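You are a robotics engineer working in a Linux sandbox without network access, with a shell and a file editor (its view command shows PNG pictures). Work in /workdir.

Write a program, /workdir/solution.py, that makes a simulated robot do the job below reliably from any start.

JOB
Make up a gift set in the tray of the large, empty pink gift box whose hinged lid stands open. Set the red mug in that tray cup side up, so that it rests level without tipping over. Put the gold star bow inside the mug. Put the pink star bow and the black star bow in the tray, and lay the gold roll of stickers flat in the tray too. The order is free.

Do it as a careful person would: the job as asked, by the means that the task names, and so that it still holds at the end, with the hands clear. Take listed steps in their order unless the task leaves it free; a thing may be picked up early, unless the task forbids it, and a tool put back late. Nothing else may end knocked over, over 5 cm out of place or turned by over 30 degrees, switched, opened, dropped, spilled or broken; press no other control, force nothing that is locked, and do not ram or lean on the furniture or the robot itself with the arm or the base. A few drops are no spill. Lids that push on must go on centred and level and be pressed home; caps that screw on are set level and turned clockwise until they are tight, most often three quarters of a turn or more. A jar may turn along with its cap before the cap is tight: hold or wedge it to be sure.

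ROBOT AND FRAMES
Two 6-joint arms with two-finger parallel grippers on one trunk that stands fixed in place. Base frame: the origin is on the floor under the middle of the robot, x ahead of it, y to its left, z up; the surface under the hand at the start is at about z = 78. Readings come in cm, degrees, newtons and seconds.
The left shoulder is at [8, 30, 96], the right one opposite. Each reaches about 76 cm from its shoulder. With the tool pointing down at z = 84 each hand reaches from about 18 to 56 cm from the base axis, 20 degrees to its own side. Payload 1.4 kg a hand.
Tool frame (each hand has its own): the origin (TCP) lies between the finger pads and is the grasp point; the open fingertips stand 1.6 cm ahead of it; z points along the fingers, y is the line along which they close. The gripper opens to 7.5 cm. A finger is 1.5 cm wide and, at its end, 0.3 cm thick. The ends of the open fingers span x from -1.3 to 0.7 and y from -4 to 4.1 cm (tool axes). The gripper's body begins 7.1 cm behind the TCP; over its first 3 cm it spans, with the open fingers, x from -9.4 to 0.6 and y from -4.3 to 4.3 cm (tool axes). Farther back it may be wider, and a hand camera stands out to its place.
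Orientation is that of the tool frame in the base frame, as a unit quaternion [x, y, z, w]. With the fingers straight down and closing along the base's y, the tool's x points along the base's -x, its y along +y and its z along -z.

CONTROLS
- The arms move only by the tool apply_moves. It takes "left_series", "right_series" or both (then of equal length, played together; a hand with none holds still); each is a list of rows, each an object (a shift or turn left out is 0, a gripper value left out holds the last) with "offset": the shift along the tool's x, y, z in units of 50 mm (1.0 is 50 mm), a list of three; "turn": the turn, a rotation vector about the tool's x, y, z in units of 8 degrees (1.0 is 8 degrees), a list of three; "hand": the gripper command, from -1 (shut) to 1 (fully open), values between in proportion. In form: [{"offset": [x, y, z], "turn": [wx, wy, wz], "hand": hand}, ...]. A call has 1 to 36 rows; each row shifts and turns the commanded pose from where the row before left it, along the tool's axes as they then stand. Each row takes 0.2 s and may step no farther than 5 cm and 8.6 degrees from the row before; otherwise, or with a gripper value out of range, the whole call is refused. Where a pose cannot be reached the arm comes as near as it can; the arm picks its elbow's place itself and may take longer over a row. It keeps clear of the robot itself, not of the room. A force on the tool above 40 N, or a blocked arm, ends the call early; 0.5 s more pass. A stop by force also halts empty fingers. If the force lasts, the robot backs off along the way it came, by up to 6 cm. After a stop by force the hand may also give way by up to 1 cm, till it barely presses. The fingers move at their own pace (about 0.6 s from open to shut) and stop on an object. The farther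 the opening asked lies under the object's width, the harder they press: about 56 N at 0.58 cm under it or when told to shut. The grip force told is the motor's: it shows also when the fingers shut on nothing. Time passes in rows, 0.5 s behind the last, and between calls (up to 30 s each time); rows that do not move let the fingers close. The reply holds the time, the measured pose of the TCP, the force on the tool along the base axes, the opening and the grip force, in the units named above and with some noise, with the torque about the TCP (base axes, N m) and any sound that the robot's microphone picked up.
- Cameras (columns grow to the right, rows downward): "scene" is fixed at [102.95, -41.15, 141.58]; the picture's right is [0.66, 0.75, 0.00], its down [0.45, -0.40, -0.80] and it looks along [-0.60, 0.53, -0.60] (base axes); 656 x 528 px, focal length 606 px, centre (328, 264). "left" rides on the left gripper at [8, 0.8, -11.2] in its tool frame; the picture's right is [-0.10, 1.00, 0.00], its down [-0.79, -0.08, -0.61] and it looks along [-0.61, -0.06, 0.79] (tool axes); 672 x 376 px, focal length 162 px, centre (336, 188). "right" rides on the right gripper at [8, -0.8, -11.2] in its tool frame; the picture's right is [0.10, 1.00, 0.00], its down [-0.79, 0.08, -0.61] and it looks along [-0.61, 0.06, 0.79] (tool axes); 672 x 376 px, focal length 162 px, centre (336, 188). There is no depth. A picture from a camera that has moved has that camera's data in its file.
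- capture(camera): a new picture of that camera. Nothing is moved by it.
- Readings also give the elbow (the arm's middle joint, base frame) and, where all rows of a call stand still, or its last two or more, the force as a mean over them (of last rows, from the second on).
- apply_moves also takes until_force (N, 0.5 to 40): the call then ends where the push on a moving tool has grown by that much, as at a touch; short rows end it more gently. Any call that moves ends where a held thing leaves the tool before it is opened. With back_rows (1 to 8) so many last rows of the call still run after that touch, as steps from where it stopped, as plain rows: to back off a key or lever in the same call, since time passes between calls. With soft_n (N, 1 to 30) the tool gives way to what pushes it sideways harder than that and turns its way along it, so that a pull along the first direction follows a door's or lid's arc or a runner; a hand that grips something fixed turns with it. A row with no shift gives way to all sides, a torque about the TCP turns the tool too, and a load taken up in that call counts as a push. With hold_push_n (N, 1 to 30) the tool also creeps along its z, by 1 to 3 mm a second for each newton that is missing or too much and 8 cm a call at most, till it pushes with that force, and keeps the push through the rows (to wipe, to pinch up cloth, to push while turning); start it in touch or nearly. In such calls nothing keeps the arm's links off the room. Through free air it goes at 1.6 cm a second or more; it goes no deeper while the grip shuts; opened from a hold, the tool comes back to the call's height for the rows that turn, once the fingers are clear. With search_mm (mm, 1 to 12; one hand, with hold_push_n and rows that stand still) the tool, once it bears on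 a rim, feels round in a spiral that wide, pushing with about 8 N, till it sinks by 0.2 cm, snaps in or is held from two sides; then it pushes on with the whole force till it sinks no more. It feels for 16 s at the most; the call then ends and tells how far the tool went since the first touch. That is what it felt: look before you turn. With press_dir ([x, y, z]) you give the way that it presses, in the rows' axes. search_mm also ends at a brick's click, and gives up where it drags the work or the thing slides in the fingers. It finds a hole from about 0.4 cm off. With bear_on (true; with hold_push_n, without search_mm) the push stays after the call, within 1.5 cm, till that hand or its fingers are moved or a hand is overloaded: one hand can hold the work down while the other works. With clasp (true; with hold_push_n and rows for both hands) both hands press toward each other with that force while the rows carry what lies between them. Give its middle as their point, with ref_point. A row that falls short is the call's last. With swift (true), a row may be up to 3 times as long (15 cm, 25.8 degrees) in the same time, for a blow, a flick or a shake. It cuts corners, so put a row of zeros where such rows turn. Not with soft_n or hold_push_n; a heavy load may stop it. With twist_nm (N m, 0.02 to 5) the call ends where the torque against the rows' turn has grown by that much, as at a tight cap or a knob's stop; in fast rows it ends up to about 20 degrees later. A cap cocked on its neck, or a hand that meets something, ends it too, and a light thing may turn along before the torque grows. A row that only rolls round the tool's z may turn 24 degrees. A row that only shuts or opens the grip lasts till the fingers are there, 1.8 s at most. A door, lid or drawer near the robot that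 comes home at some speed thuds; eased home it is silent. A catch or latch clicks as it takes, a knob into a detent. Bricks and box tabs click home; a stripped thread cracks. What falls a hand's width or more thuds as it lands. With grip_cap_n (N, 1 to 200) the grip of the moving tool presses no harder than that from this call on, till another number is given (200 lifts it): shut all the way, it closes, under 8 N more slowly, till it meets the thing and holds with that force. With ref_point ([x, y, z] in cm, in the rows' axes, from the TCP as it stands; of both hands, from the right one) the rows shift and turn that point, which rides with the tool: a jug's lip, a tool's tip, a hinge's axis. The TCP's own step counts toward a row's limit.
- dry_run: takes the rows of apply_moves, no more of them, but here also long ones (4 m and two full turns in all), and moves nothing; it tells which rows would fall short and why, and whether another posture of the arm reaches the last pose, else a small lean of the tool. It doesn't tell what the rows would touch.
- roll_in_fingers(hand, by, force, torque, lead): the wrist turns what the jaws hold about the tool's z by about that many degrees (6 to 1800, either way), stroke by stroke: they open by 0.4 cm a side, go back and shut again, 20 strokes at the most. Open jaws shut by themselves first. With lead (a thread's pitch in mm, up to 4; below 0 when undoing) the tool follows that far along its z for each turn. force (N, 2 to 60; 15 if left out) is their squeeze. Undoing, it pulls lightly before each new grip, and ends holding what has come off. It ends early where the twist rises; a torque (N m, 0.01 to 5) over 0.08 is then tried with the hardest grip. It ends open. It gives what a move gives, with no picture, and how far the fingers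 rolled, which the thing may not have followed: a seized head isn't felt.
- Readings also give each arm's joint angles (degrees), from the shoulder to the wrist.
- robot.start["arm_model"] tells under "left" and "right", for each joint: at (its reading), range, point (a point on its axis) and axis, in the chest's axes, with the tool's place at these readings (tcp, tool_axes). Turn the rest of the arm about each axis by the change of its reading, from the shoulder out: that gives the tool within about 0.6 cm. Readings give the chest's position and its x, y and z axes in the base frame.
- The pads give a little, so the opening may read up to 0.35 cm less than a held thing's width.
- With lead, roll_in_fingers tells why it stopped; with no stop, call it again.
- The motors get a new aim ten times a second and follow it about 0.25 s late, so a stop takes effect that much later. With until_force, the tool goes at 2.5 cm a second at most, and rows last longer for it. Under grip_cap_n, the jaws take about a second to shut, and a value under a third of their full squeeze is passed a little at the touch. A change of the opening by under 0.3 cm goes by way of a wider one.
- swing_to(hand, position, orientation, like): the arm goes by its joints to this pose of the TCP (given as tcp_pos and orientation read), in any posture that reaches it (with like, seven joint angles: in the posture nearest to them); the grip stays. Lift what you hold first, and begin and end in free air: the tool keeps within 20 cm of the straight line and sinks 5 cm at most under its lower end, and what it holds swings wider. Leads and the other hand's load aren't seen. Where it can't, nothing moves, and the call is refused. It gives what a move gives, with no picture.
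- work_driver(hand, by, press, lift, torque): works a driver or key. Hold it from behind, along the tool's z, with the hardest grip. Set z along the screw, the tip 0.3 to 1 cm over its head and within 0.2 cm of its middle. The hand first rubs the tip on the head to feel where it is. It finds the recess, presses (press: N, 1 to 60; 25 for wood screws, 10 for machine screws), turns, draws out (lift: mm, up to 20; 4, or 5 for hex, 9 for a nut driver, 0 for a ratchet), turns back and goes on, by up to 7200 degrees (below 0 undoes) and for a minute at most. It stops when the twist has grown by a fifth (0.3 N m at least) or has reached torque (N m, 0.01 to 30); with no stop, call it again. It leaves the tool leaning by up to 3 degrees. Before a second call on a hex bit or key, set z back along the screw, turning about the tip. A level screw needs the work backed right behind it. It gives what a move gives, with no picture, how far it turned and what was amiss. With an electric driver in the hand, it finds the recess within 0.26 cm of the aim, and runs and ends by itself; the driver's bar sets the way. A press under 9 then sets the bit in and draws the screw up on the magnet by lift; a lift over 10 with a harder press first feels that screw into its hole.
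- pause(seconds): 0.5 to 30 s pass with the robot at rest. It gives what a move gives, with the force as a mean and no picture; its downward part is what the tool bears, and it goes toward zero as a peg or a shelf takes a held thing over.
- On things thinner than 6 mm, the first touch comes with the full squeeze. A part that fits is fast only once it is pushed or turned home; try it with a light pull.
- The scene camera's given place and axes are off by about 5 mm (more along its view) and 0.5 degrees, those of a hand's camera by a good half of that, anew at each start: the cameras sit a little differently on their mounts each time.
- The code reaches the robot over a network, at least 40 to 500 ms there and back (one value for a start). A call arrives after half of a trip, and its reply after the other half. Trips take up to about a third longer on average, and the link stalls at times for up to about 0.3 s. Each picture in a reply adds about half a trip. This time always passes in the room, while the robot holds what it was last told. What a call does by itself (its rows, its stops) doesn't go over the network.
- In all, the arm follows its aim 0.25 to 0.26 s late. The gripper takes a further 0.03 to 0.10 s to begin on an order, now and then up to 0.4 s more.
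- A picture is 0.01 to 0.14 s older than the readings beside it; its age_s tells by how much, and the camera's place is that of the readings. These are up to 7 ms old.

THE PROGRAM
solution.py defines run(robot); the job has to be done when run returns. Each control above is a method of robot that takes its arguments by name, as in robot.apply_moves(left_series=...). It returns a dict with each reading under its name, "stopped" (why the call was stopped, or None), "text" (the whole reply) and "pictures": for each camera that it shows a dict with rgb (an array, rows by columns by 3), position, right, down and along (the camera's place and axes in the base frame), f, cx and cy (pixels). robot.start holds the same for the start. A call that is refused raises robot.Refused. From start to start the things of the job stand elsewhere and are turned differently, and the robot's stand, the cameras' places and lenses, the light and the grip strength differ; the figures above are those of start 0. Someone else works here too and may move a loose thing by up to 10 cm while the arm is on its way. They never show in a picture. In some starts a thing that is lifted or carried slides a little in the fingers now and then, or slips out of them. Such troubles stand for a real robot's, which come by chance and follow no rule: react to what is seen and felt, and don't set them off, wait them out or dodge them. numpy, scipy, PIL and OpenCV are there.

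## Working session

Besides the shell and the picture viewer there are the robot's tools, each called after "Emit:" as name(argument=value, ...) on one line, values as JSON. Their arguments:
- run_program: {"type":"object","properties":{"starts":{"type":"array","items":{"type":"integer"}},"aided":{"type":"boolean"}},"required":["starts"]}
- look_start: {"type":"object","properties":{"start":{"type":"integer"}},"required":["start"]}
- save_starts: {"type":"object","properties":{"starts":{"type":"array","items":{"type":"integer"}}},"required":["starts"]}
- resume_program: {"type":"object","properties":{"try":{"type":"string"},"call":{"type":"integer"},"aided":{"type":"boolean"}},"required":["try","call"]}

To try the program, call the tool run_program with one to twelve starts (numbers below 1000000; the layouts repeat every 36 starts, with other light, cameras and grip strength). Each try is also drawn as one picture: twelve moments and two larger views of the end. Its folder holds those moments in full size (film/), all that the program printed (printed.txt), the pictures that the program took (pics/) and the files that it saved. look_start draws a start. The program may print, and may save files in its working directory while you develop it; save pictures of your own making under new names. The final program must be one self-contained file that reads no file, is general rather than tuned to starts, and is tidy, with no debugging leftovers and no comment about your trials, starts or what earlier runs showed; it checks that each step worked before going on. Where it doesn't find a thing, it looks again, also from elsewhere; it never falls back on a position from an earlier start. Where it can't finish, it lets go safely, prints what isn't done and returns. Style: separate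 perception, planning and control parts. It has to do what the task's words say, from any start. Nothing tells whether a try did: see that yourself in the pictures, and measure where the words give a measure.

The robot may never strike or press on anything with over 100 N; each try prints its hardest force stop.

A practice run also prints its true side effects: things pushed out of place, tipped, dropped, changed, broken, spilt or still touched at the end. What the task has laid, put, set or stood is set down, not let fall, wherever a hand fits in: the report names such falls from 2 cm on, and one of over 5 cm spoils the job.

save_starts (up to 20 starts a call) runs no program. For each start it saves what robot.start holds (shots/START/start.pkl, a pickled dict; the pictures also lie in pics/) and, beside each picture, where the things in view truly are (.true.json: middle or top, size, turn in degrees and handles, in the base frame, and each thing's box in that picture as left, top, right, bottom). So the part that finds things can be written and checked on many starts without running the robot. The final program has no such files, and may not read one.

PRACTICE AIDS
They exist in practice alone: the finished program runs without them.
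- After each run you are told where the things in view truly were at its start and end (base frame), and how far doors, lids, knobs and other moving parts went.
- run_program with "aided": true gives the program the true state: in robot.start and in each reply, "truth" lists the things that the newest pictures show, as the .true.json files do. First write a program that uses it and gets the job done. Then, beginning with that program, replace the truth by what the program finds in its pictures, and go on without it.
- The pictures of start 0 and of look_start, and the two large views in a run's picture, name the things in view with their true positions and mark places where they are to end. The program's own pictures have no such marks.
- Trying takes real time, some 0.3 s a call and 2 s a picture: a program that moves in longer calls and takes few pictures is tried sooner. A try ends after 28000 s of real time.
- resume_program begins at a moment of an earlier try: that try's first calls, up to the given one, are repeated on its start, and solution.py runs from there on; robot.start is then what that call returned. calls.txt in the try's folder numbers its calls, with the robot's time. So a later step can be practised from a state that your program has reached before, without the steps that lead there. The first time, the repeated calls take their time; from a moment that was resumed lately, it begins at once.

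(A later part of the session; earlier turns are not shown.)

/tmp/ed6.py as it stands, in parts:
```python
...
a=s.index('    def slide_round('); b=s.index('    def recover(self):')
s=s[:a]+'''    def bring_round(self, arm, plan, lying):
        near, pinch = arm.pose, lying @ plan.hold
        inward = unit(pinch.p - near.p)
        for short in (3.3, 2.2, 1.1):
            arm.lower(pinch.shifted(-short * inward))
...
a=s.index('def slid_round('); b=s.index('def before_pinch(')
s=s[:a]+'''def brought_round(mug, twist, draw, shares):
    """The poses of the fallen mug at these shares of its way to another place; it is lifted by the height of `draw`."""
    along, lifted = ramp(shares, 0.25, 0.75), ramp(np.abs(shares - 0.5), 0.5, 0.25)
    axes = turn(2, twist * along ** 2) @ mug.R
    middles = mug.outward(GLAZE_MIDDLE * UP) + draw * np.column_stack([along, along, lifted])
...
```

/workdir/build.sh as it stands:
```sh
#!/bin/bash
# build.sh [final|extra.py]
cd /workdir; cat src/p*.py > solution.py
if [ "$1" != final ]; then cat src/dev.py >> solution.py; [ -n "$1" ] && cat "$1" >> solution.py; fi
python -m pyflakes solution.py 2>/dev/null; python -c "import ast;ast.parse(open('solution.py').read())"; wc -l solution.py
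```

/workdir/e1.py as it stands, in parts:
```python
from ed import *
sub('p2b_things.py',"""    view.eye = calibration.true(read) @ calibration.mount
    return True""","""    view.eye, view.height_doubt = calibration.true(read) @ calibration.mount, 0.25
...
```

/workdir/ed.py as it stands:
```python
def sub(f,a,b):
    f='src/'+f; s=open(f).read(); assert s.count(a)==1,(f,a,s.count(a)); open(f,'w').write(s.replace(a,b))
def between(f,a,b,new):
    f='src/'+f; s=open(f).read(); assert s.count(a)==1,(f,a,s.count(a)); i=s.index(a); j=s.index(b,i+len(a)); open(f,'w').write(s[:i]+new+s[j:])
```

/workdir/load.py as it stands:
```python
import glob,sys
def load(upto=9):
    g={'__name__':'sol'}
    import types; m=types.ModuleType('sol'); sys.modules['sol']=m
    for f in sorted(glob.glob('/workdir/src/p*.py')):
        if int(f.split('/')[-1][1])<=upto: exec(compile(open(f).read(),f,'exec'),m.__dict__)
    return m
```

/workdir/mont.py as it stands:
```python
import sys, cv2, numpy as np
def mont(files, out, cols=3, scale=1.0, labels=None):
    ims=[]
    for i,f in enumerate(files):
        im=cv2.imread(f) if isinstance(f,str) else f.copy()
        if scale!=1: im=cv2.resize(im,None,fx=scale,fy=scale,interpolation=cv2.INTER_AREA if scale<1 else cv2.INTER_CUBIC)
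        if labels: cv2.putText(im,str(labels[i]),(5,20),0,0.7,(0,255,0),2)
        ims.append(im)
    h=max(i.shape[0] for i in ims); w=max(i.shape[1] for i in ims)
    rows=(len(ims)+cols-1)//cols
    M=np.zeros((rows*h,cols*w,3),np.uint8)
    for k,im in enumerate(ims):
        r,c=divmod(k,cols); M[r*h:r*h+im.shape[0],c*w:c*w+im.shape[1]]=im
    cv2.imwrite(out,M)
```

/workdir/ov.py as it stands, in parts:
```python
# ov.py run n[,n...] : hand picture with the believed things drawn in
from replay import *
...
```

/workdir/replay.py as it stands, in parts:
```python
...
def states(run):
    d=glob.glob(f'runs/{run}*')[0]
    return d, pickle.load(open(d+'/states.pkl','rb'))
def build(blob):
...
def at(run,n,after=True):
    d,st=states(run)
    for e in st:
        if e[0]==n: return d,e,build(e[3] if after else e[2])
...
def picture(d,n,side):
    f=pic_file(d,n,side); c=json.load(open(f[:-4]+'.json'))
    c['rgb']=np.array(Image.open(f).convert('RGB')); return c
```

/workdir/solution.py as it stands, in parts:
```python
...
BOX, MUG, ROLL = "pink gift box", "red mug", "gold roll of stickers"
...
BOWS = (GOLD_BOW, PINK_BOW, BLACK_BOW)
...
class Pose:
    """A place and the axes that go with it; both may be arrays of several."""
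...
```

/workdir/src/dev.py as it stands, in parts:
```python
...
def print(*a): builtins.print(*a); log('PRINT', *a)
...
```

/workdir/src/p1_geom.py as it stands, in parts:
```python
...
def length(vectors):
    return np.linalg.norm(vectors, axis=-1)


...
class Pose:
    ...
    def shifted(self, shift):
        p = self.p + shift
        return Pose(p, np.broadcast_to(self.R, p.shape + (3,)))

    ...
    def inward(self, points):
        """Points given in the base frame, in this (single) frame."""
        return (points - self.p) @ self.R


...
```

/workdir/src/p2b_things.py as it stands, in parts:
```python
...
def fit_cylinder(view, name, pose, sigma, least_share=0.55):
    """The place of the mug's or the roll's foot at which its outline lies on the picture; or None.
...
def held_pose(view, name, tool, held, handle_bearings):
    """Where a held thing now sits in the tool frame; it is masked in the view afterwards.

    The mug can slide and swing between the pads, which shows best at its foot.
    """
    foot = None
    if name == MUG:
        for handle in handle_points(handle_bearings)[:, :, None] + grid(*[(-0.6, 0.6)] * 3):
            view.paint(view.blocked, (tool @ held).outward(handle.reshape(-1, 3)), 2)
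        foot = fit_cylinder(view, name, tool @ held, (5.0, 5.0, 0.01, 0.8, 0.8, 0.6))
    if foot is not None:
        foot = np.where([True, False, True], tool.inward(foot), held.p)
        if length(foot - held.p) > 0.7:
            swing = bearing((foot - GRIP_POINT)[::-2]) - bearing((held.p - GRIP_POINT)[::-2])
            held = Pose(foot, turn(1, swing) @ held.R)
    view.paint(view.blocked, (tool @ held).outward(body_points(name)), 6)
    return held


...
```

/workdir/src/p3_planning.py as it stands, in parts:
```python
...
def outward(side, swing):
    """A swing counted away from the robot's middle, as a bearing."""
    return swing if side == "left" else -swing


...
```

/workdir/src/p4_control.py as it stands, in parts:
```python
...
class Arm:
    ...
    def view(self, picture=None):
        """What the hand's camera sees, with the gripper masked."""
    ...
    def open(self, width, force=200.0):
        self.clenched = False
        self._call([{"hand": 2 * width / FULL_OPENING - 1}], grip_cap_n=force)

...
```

```bash
cd /workdir && cat > camlist.py <<'E'
import sys,glob,json,numpy as np
from load import load
S=load(1); np.set_printoptions(suppress=True,precision=1)
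d=sys.argv[1]
for f in sorted(glob.glob(d+'/pics/*.json')):
    n=f.split('/')[-1][:-5]
    if not int(sys.argv[2])<=int(n[:3])<=int(sys.argv[3]): continue
    j=json.load(open(f))
    print(n, '' if 'scene' in n else np.array(j['position']).round(), end='; ')
print()
E
python3 camlist.py runs/059_start1051 50 200; python3 camlist.py runs/059_start1057 45 260; ls runs/059_start1051/film
```

```text
057_right [ 40. -26.  95.]; 059_right [ 41. -26.  88.]; 075_right [ 52. -19.  94.]; 088_right [42. -2. 95.]; 101_scene ; 107_right [40.  3. 94.]; 109_right [42.  4. 87.]; 126_right [ 53. -14.  94.]; 137_right [42. -2. 95.]; 147_right [43. -1. 97.]; 148_scene ; 152_right [40.  3. 95.]; 154_right [42.  4. 87.]; 168_right [ 52. -14.  94.]; 178_right [ 53. -15.  95.]; 179_scene ; 186_left [ 33.  27. 100.]; 189_left [33. 25. 91.]; 
052_right [ 29. -24.  96.]; 056_right [ 30. -25.  87.]; 071_right [ 52. -14.  94.]; 074_right [ 51. -10.  93.]; 083_right [ 52. -10.  94.]; 084_scene ; 092_left [ 36.  24. 100.]; 094_left [36. 24. 91.]; 109_left [23. 23. 99.]; 118_left [ 23.  23. 101.]; 119_scene ; 126_right [28.  6. 97.]; 128_right [29.  7. 89.]; 140_scene ; 146_right [30.  9. 95.]; 148_right [31. 12. 87.]; 164_right [ 49. -21.  96.]; 173_right [ 49. -20.  97.]; 175_scene ; 179_right [22.  1. 96.]; 183_right [23.  0. 88.]; 194_right [ 53. -21.  94.]; 205_right [ 53. -21.  95.]; 206_scene ; 213_left [54. 33. 92.]; 215_left [54. 33. 91.]; 225_left [53. 33. 94.]; 230_left [51.  5. 96.]; 233_left [53.  9. 97.]; 246_left [ 53.   9. 100.]; 247_scene ; 250_left [ 64.   3. 102.]; 255_scene ; 
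00_0s.png
01_23s.png
02_47s.png
03_75s.png
04_101s.png
05_127s.png
06_177s.png
07_224s.png
08_268s.png
09_329s.png
10_414s.png
11_454s.png
```

View /workdir/runs/059_start1057/film.png

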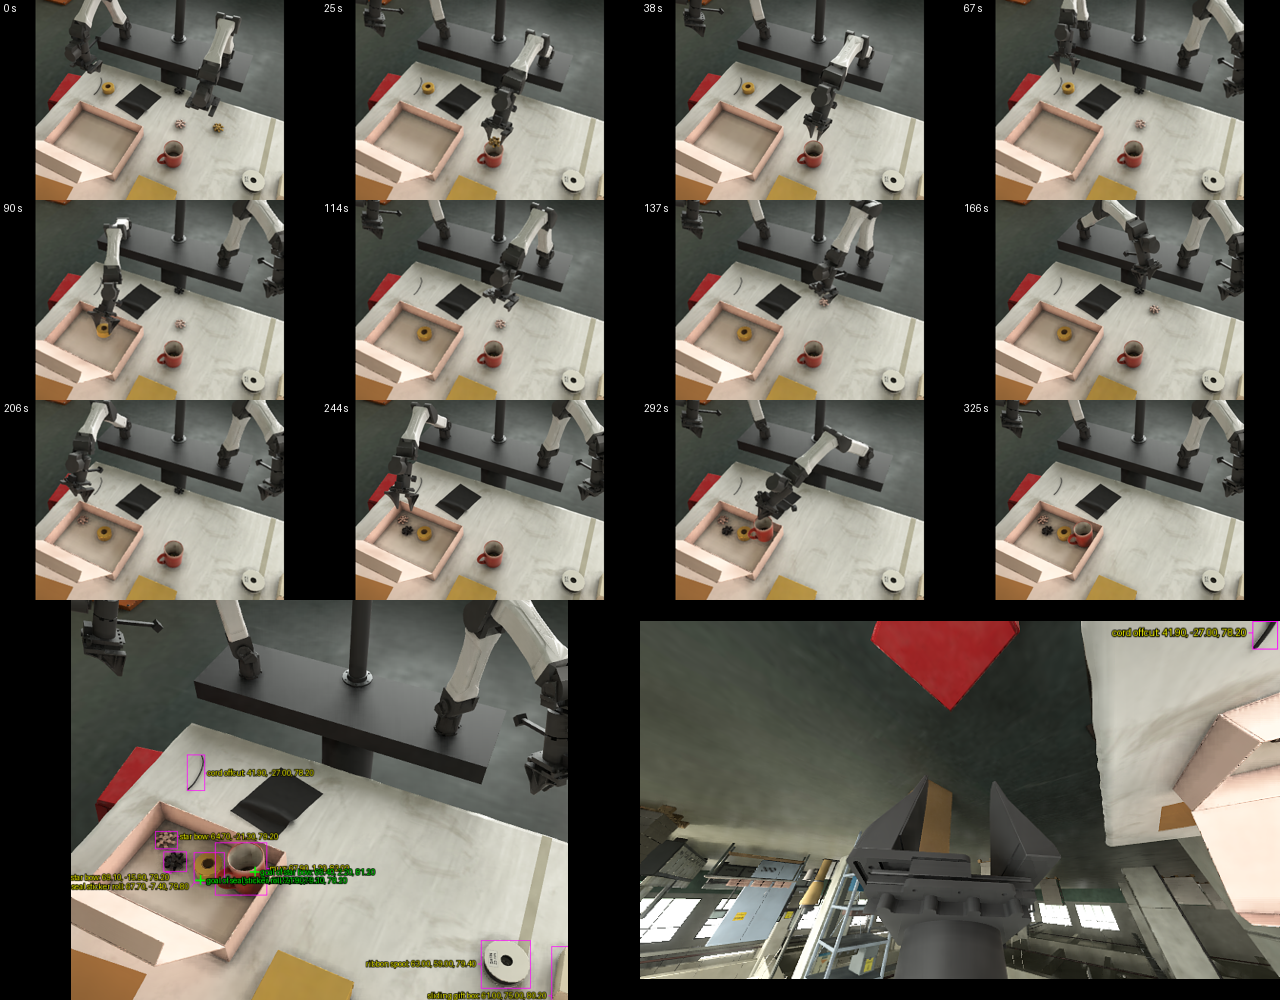

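```bash
cd /workdir && awk '/^PICK gold roll/{f=1} /^PICK pink/{f=0} f' runs/060_start1051/log.txt | sed -E 's/\|.*//; s/ +/ /g; s/truth.*(seal[^>]*>?).*/\1/' | cut -c1-150 | tail -32; python3 - <<'E'
from mont import mont
d='runs/059_start1051/pics/'
mont([d+f+'_right.png' for f in ('075','088','126','168')],'v/a.png',4,0.55,['075','088','126','168'])
E
```

```text
LOOK [48] right True twist [-0.5 -0.4 -3.5] shift [ 0.3 -0.55 0.23] 
 seal[ 52.2 -18.2 79.5]<tool [ 2.9 -0.1 3.8]>
 [49] t74.5 r rows 1 at [ 51.85 -18.28 83.77] [34. 40. -1.] lag [-0.03 0.04 0.41] [ 0.2 -0.7 0.3 0. -0.5 -0.2] F [-6. 0. 1.] w 7.48 g 0.1 
 settled 1 err [ 0.1 -0.09 0.04] rot 0.6
 [50] t75.4 r rows 1 at [ 52.1 -18.28 82.88] [34. 40. -0.] lag [0.15 0.1 0.51] [ 0.2 -0.5 -0.4 0.5 -0.3 -0. ] F [-0. 0. 2.] w 7.48 g 0.0 
 [51] t76.4 r rows 1 at [ 52.04 -18.34 81.8 ] [34. 40. -0.] lag [0.19 0.1 0.44] [ 0.2 -0.4 -0.5 0.5 -0.3 -0.1] F [-1. 1. 2.] w 7.48 g 0.1 
 [52] t77.4 r rows 1 at [ 51.92 -18.35 80.81] [34. 40. -0.] lag [0.12 0.09 0.45] [ 0.2 -0.5 -0.2 0.4 -0.3 -0.1] F [0. 0. 2.] w 7.48 g 0.1 
 [53] t78.3 r rows 1 at [ 51.97 -18.37 80.47] [34. 40. -0.] lag [0.17 0.07 0.51] [ 0.1 -0.6 -0.4 0.6 -0.3 -0.1] F [-3. -1. 2.] w 7.48 g 0.1 
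 lowered 4 err [-0.02 0. -0.06] rot 0.6
 [54] t79.7 r rows 1 at [ 52.02 -18.43 80.45] [34. 40. -0.] lag [0.22 0.01 0.49] [-0. -0.5 -0.3 0.4 -0.1 -0.1] F [-4. -0. 3.] w 6.3 g 26.2 
 [55] t80.7 r rows 1 at [ 52.02 -18.42 80.46] [34. 40. -0.] lag [0.22 0.02 0.5 ] [ 0. -0.5 -0.3 0.4 -0.3 -0.2] F [-1. 0. 2.] w 6.3 g 26.3 
 [56] t82.2 r rows 4 at [ 51.46 -18.42 82.74] [34. 38. 0.] lag [-0.56 0. -1.12] [ 0.3 1.1 0.5 0. -0.5 -0.1] F [-1. -0. -5.] w 6.3 g 25.8 
 [57] t84.0 r rows 5 at [ 51.9 -18.51 92.82] [34. 38. 0.] lag [-0.16 -0.03 -1.18] [ 0.2 1.3 0.3 -0. -0.6 -0.1] F [-2. 0. -3.] w 6.3 g 26.5 
SET tray [ 70.01 -19.52 78.3 ]
 [58] t87.3 r rows 11 at [ 66.04 -20.15 91.6 ] [-10. 45. 0.] lag [-0.26 -0.03 0.1 ] [-0.1 -0.6 0.6 0.3 0.5 0.2] F [-9. -3. -2.] w 6.3 g 26.0 
LOOK [60] right True twist [-0.8 -0.5 -3.5] shift [ 0.47 -0.55 0.2 ] grip [1.19 0. 2.35] up [-0.09 0.01 1. ] 
 seal[ 66.8 -20.3 90.7]tilt5 yaw80.0<tool [ 0.4 -0. 0.9]>
 [61] t90.9 r rows 5 at [ 68.95 -19.48 83.26] [-10. 44. -0.] lag [-0.39 -0.09 0.17] [-0.1 -0.8 0.8 0.7 0.6 0.2] F [ 3. 0. -0.] w 6.3 g 25.8 
 [62] t91.8 r rows 1 at [ 69.52 -19.38 83.25] [-11. 45. 0.] lag [-0.13 -0.06 0.25] [-0.1 -0.1 -0.8 1.3 0.5 0.2] F [-10. -3. -1.] w 6.3 g 25.8 
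 settled 1 err [-0.18 -0.01 -0.16] rot 0.4
 [63] t92.8 r rows 1 at [ 69.51 -19.33 82.6 ] [-11. 45. 0.] lag [-0.04 -0.01 0.61] [-0.1 -0.3 -1. 1.5 0.6 0.1] F [3. 1. 2.] w 6.3 g 26.4 
 [64] t93.8 r rows 1 at [ 69.24 -19.41 81.38] [-10. 45. 0.] lag [-0.22 -0.1 0.4 ] [-0.2 -0.8 0.5 0.7 0.6 0.2] F [-7. -3. 1.] w 6.3 g 26.6 
 [65] t94.7 r rows 1 at [ 69.22 -19.41 81.08] [-10. 44. 0.] lag [-0.29 -0.1 0.38] [-0.1 -0.7 0.1 1.3 0.5 0.1] F [-4. -0. 1.] w 6.3 g 26.4 
 lowered 3 err [0.12 0.02 0.01] rot 0.6
 [66] t95.9 r rows 1 at [ 69.33 -19.39 81.09] [-11. 45. 0.] lag [-0.18 -0.08 0.39] [-0.1 -0.6 -0. 1. 0.4 0.1] F [-6. -2. 1.] w 7.5 g 0.0 
 [67] t97.7 r rows 4 at [ 69.16 -19.42 83.5 ] [-10. 44. -0.] lag [-0.17 -0.03 -0.99] [-0. 0.9 0. -0.1 0.2 -0. ] F [-9. -2. -1.] w 7.5 g 0.0 
 [68] t99.4 r rows 5 at [ 66.42 -20.22 92.9 ] [-10. 44. -1.] lag [ 0.12 -0.11 -1.1 ] [-0.1 1.3 -0.3 -0.2 0.1 0.2] F [14. 4. 2.] w 7.5 g 0.0 
LOOK [69] right True twist [-0.8 -0.3 -3.4] shift [ 0.69 -0.66 0.04] 
 seal[ 69.7 -19.6 79.8]
LOOK [70] scene None 
 seal[ 69.7 -19.6 79.8]
 [71] t108.2 r rows 23 at [ 31.44 -55.35 97.07] [-45. 20. -0.] lag [-0.02 0.11 0.07] [ 0.2 -0.6 0.6 -0.5 -0.2 -0.3] F [-2. 2. -2.] w 7.5 g 0.0 
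```

View /workdir/v/a.png

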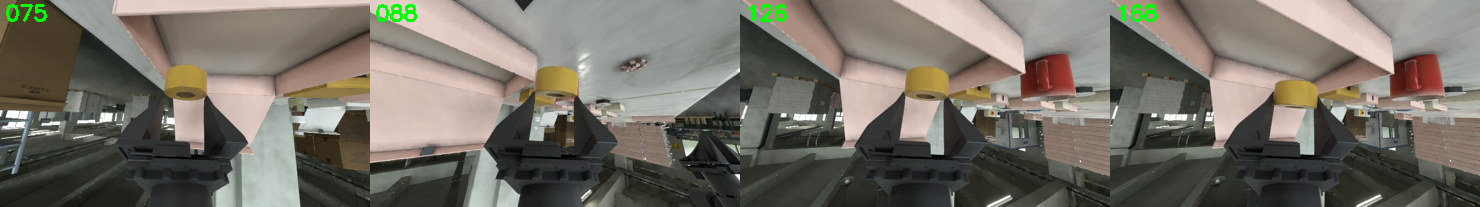

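```bash
cd /workdir && cat > t_roll.py <<'E'
from replay import *
import os
from multiprocessing import Pool
SIG=(5.0,5.0,0.01,0.8,0.8,0.8)
def fit(v,tool,g):
    f=S.fit_cylinder(v,S.ROLL,tool@g,SIG)
    return None if f is None else g.R.T@(np.where([1,0,1],tool.inward(f),g.p)-g.p)
def work(run):
    d,st=states(run); out=[]
    for n,side,b,a,T in st:
        W,A,g=build(b)
        if W.held!=S.ROLL or side=='scene' or g is None: continue
        arm=A[side]; v=arm.view(picture(d,n,side)); r=fit(v,arm.pose,g)
        out.append((run,n,r))
    return out
if __name__=='__main__':
    runs=[r.split('/')[1] for r in sorted(glob.glob('runs/05[3-7]*')+glob.glob('runs/060*')) if os.path.exists(r+'/states.pkl')]
    R=sum(Pool(3).map(work,runs,1),[])
    D=np.array([r[2] for r in R if r[2] is not None]); print(len(R),len(D),'dz',np.sort(D[:,2]).round(1),'dxy',np.sort(S.length(D[:,:2])).round(1))
    d,e,(W,A,g)=at('060_start1051',60,False); arm=A['right']
    for n in ('075','088','126','137','168'):
        f=f'runs/059_start1051/pics/{n}_right'; c=json.load(open(f+'.json')); c['rgb']=np.array(Image.open(f+'.png').convert('RGB'))
        v=arm.view(c); print(n,fit(v,arm.pose,g),fit(v,arm.pose,g.shifted(-1.2*g.R[:,2])))
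E
python3 t_roll.py; grep -n "GRIP_POINT =" src/p1_geom.py
```

```text
23 23 dz [-1.6 -0.6 -0.6 -0.4 -0.3 -0.2 -0.1  0.   0.1  0.1  0.1  0.1  0.1  0.1  0.1  0.1  0.2  0.2  0.2  0.2  0.3  0.3  0.3] dxy [0.  0.  0.  0.  0.  0.1 0.1 0.1 0.1 0.1 0.1 0.1 0.1 0.1 0.2 0.3 0.3 0.4 0.4 0.5 0.6 0.7 0.9]
075 [-0.1  -0.07 -1.63] [-0.09 -0.06 -0.43]
088 [-0.46 -0.31 -0.91] [-0.52 -0.35 -0.1 ]
126 [-0.4  -0.27 -1.34] [-0.4  -0.27 -0.14]
137 [-0.66 -0.45 -1.19] [-0.72 -0.49  0.47]
168 [ 0.18  0.13 -0.24] [0.23 0.15 0.94]
189:GRIP_POINT = np.array([-0.3, 0.0, 0.6])
```

```bash
cd /workdir && cat > t_roll2.py <<'E'
from t_roll import *
import subprocess
runs=[r.split('/')[1] for r in sorted(glob.glob('runs/05[3-7]*')+glob.glob('runs/060*')) if os.path.exists(r+'/states.pkl')]
for run,n,r in sum(Pool(3).map(work,runs,1),[]):
    if S.length(r)>0.55:
        d,e,(W,A,g)=at(run,n,False)
        t=subprocess.run(f"grep -A1 'LOOK \\[{n}\\]' runs/{run}/log.txt | grep -o 'seal.*' ; awk '/LOOK \\[{n}\\]/{{f=1}} f&&/lowered/{{print; exit}}' runs/{run}/log.txt",shell=True,capture_output=True,text=True).stdout
        print(run,n,r,'believed',g.outward(1.5*S.UP).round(1),'fit',g.outward(r+1.5*S.UP).round(1),t.replace('\n',' ')[20:])
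E
python3 t_roll2.py
```

```text
054_start860 63 [ 0.59 -0.05 -0.38] believed [0.3 0.  1.1] fit [ 0.1 -0.   1.8] .7]tilt5 yaw112.0<tool [ 0.6 -0.1  0.7]>   lowered 3 err [ 0.06  0.15 -0.07] rot 0.3 
054_start885 62 [-0.16 -0.09 -1.58] believed [0.2 0.  1.1] fit [ 1.4 -0.   2.1] .4]tilt15 yaw-85.0<tool [ 1.6 -0.1  1.8]>   lowered 4 err [-0.48 -0.17 -0.82] rot 2.1 
055_start923 59 [ 0.09  0.85 -0.58] believed [0.1 0.  1.1] fit [-0.1  0.   2.1] .2]tilt10 yaw51.0<tool [0.5 0.1 0.6]>   lowered 3 err [-0.04 -0.01  0.09] rot 0.3 
055_start932 77 [ 0.52 -0.   -0.27] believed [0.2 0.  1. ] fit [ 0.  -0.   1.6] .8]tilt5 yaw111.0<tool [ 0.5 -0.   0.7]>   lowered 4 err [-0.07  0.01  0.02] rot 0.3 
056_start923 63 [ 0.06  0.67 -0.58] believed [0.2 0.  1.1] fit [0.1 0.  1.9] .2]tilt10 yaw51.0<tool [0.5 0.  0.5]>   lowered 2 err [ 0.13  0.02 -0.06] rot 0.6 
```

```bash
cd /workdir && PYTHONPATH=. python3 - <<'E'
from ed import sub
sub('p2b_things.py','''    The mug can slide and swing between the pads, which shows best at its foot.
    """
    foot = None
''','''    The mug can slide and swing between the pads, and the roll can sink to their tips; both show best at the foot.
    """
''')
sub('p2b_things.py','''        foot = fit_cylinder(view, name, tool @ held, (5.0, 5.0, 0.01, 0.8, 0.8, 0.6))
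''','''    foot = None if name in BOWS else fit_cylinder(view, name, tool @ held, (5.0, 5.0, 0.01, 0.8, 0.8, 0.6))
''')
sub('p2b_things.py','''        if length(foot - held.p) > 0.7:
''','''        sunk = -held.inward(foot)[2]
        if name == ROLL and sunk > 0.8:
            held = held.shifted(-sunk * held.R[:, 2])
        if name == MUG and length(foot - held.p) > 0.7:
''')
E
cat > t_roll3.py <<'E'
import t_roll
from t_roll import *
t_roll.fit=fit=lambda v,tool,g: g.inward(S.held_pose(v,S.ROLL,tool,g,None).p)
runs=[r.split('/')[1] for r in sorted(glob.glob('runs/05[3-7]*')+glob.glob('runs/060*')) if os.path.exists(r+'/states.pkl')]
R=sum(Pool(3).map(work,runs,1),[]); print(len(R),[(a,n,r.round(1)) for a,n,r in R if S.length(r)>0.01])
d,e,(W,A,g)=at('060_start1051',60,False); arm=A['right']
for n in ('075','088','126','137','168'):
    f=f'runs/059_start1051/pics/{n}_right'; c=json.load(open(f+'.json')); c['rgb']=np.array(Image.open(f+'.png').convert('RGB'))
    v=arm.view(c); r=fit(v,arm.pose,g); print(n,r,fit(arm.view(c),arm.pose,S.Pose(g.outward(r),g.R)))
E
python3 t_roll3.py; ./build.sh final; awk 'length>120' solution.py; python3 unused.py; cp solution.py final_v5.py; rm -rf src_bak16; cp -r src src_bak16
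```

```text
23 [('054_start885', 62, array([ 0. ,  0. , -1.6]))]
075 [ 0.    0.   -1.63] [0. 0. 0.]
088 [ 0.   0.  -0.9] [0. 0. 0.]
126 [-0.   -0.   -1.33] [0. 0. 0.]
137 [0. 0. 0.] [0. 0. 0.]
168 [0. 0. 0.] [0. 0. 0.]
2513 solution.py
```

```bash
cd /workdir && cmp solution.py final_v5.py && echo same && wc solution.py && diff final_v4.py final_v5.py
```

```text
same
  2513  14219 122146 solution.py
834c834
<     The mug can slide and swing between the pads, which shows best at its foot.
---
>     The mug can slide and swing between the pads, and the roll can sink to their tips; both show best at the foot.
836d835
<     foot = None
840c839
<         foot = fit_cylinder(view, name, tool @ held, (5.0, 5.0, 0.01, 0.8, 0.8, 0.6))
---
>     foot = None if name in BOWS else fit_cylinder(view, name, tool @ held, (5.0, 5.0, 0.01, 0.8, 0.8, 0.6))
843c842,845
<         if length(foot - held.p) > 0.7:
---
>         sunk = -held.inward(foot)[2]
>         if name == ROLL and sunk > 0.8:
>             held = held.shifted(-sunk * held.R[:, 2])
>         if name == MUG and length(foot - held.p) > 0.7:
```

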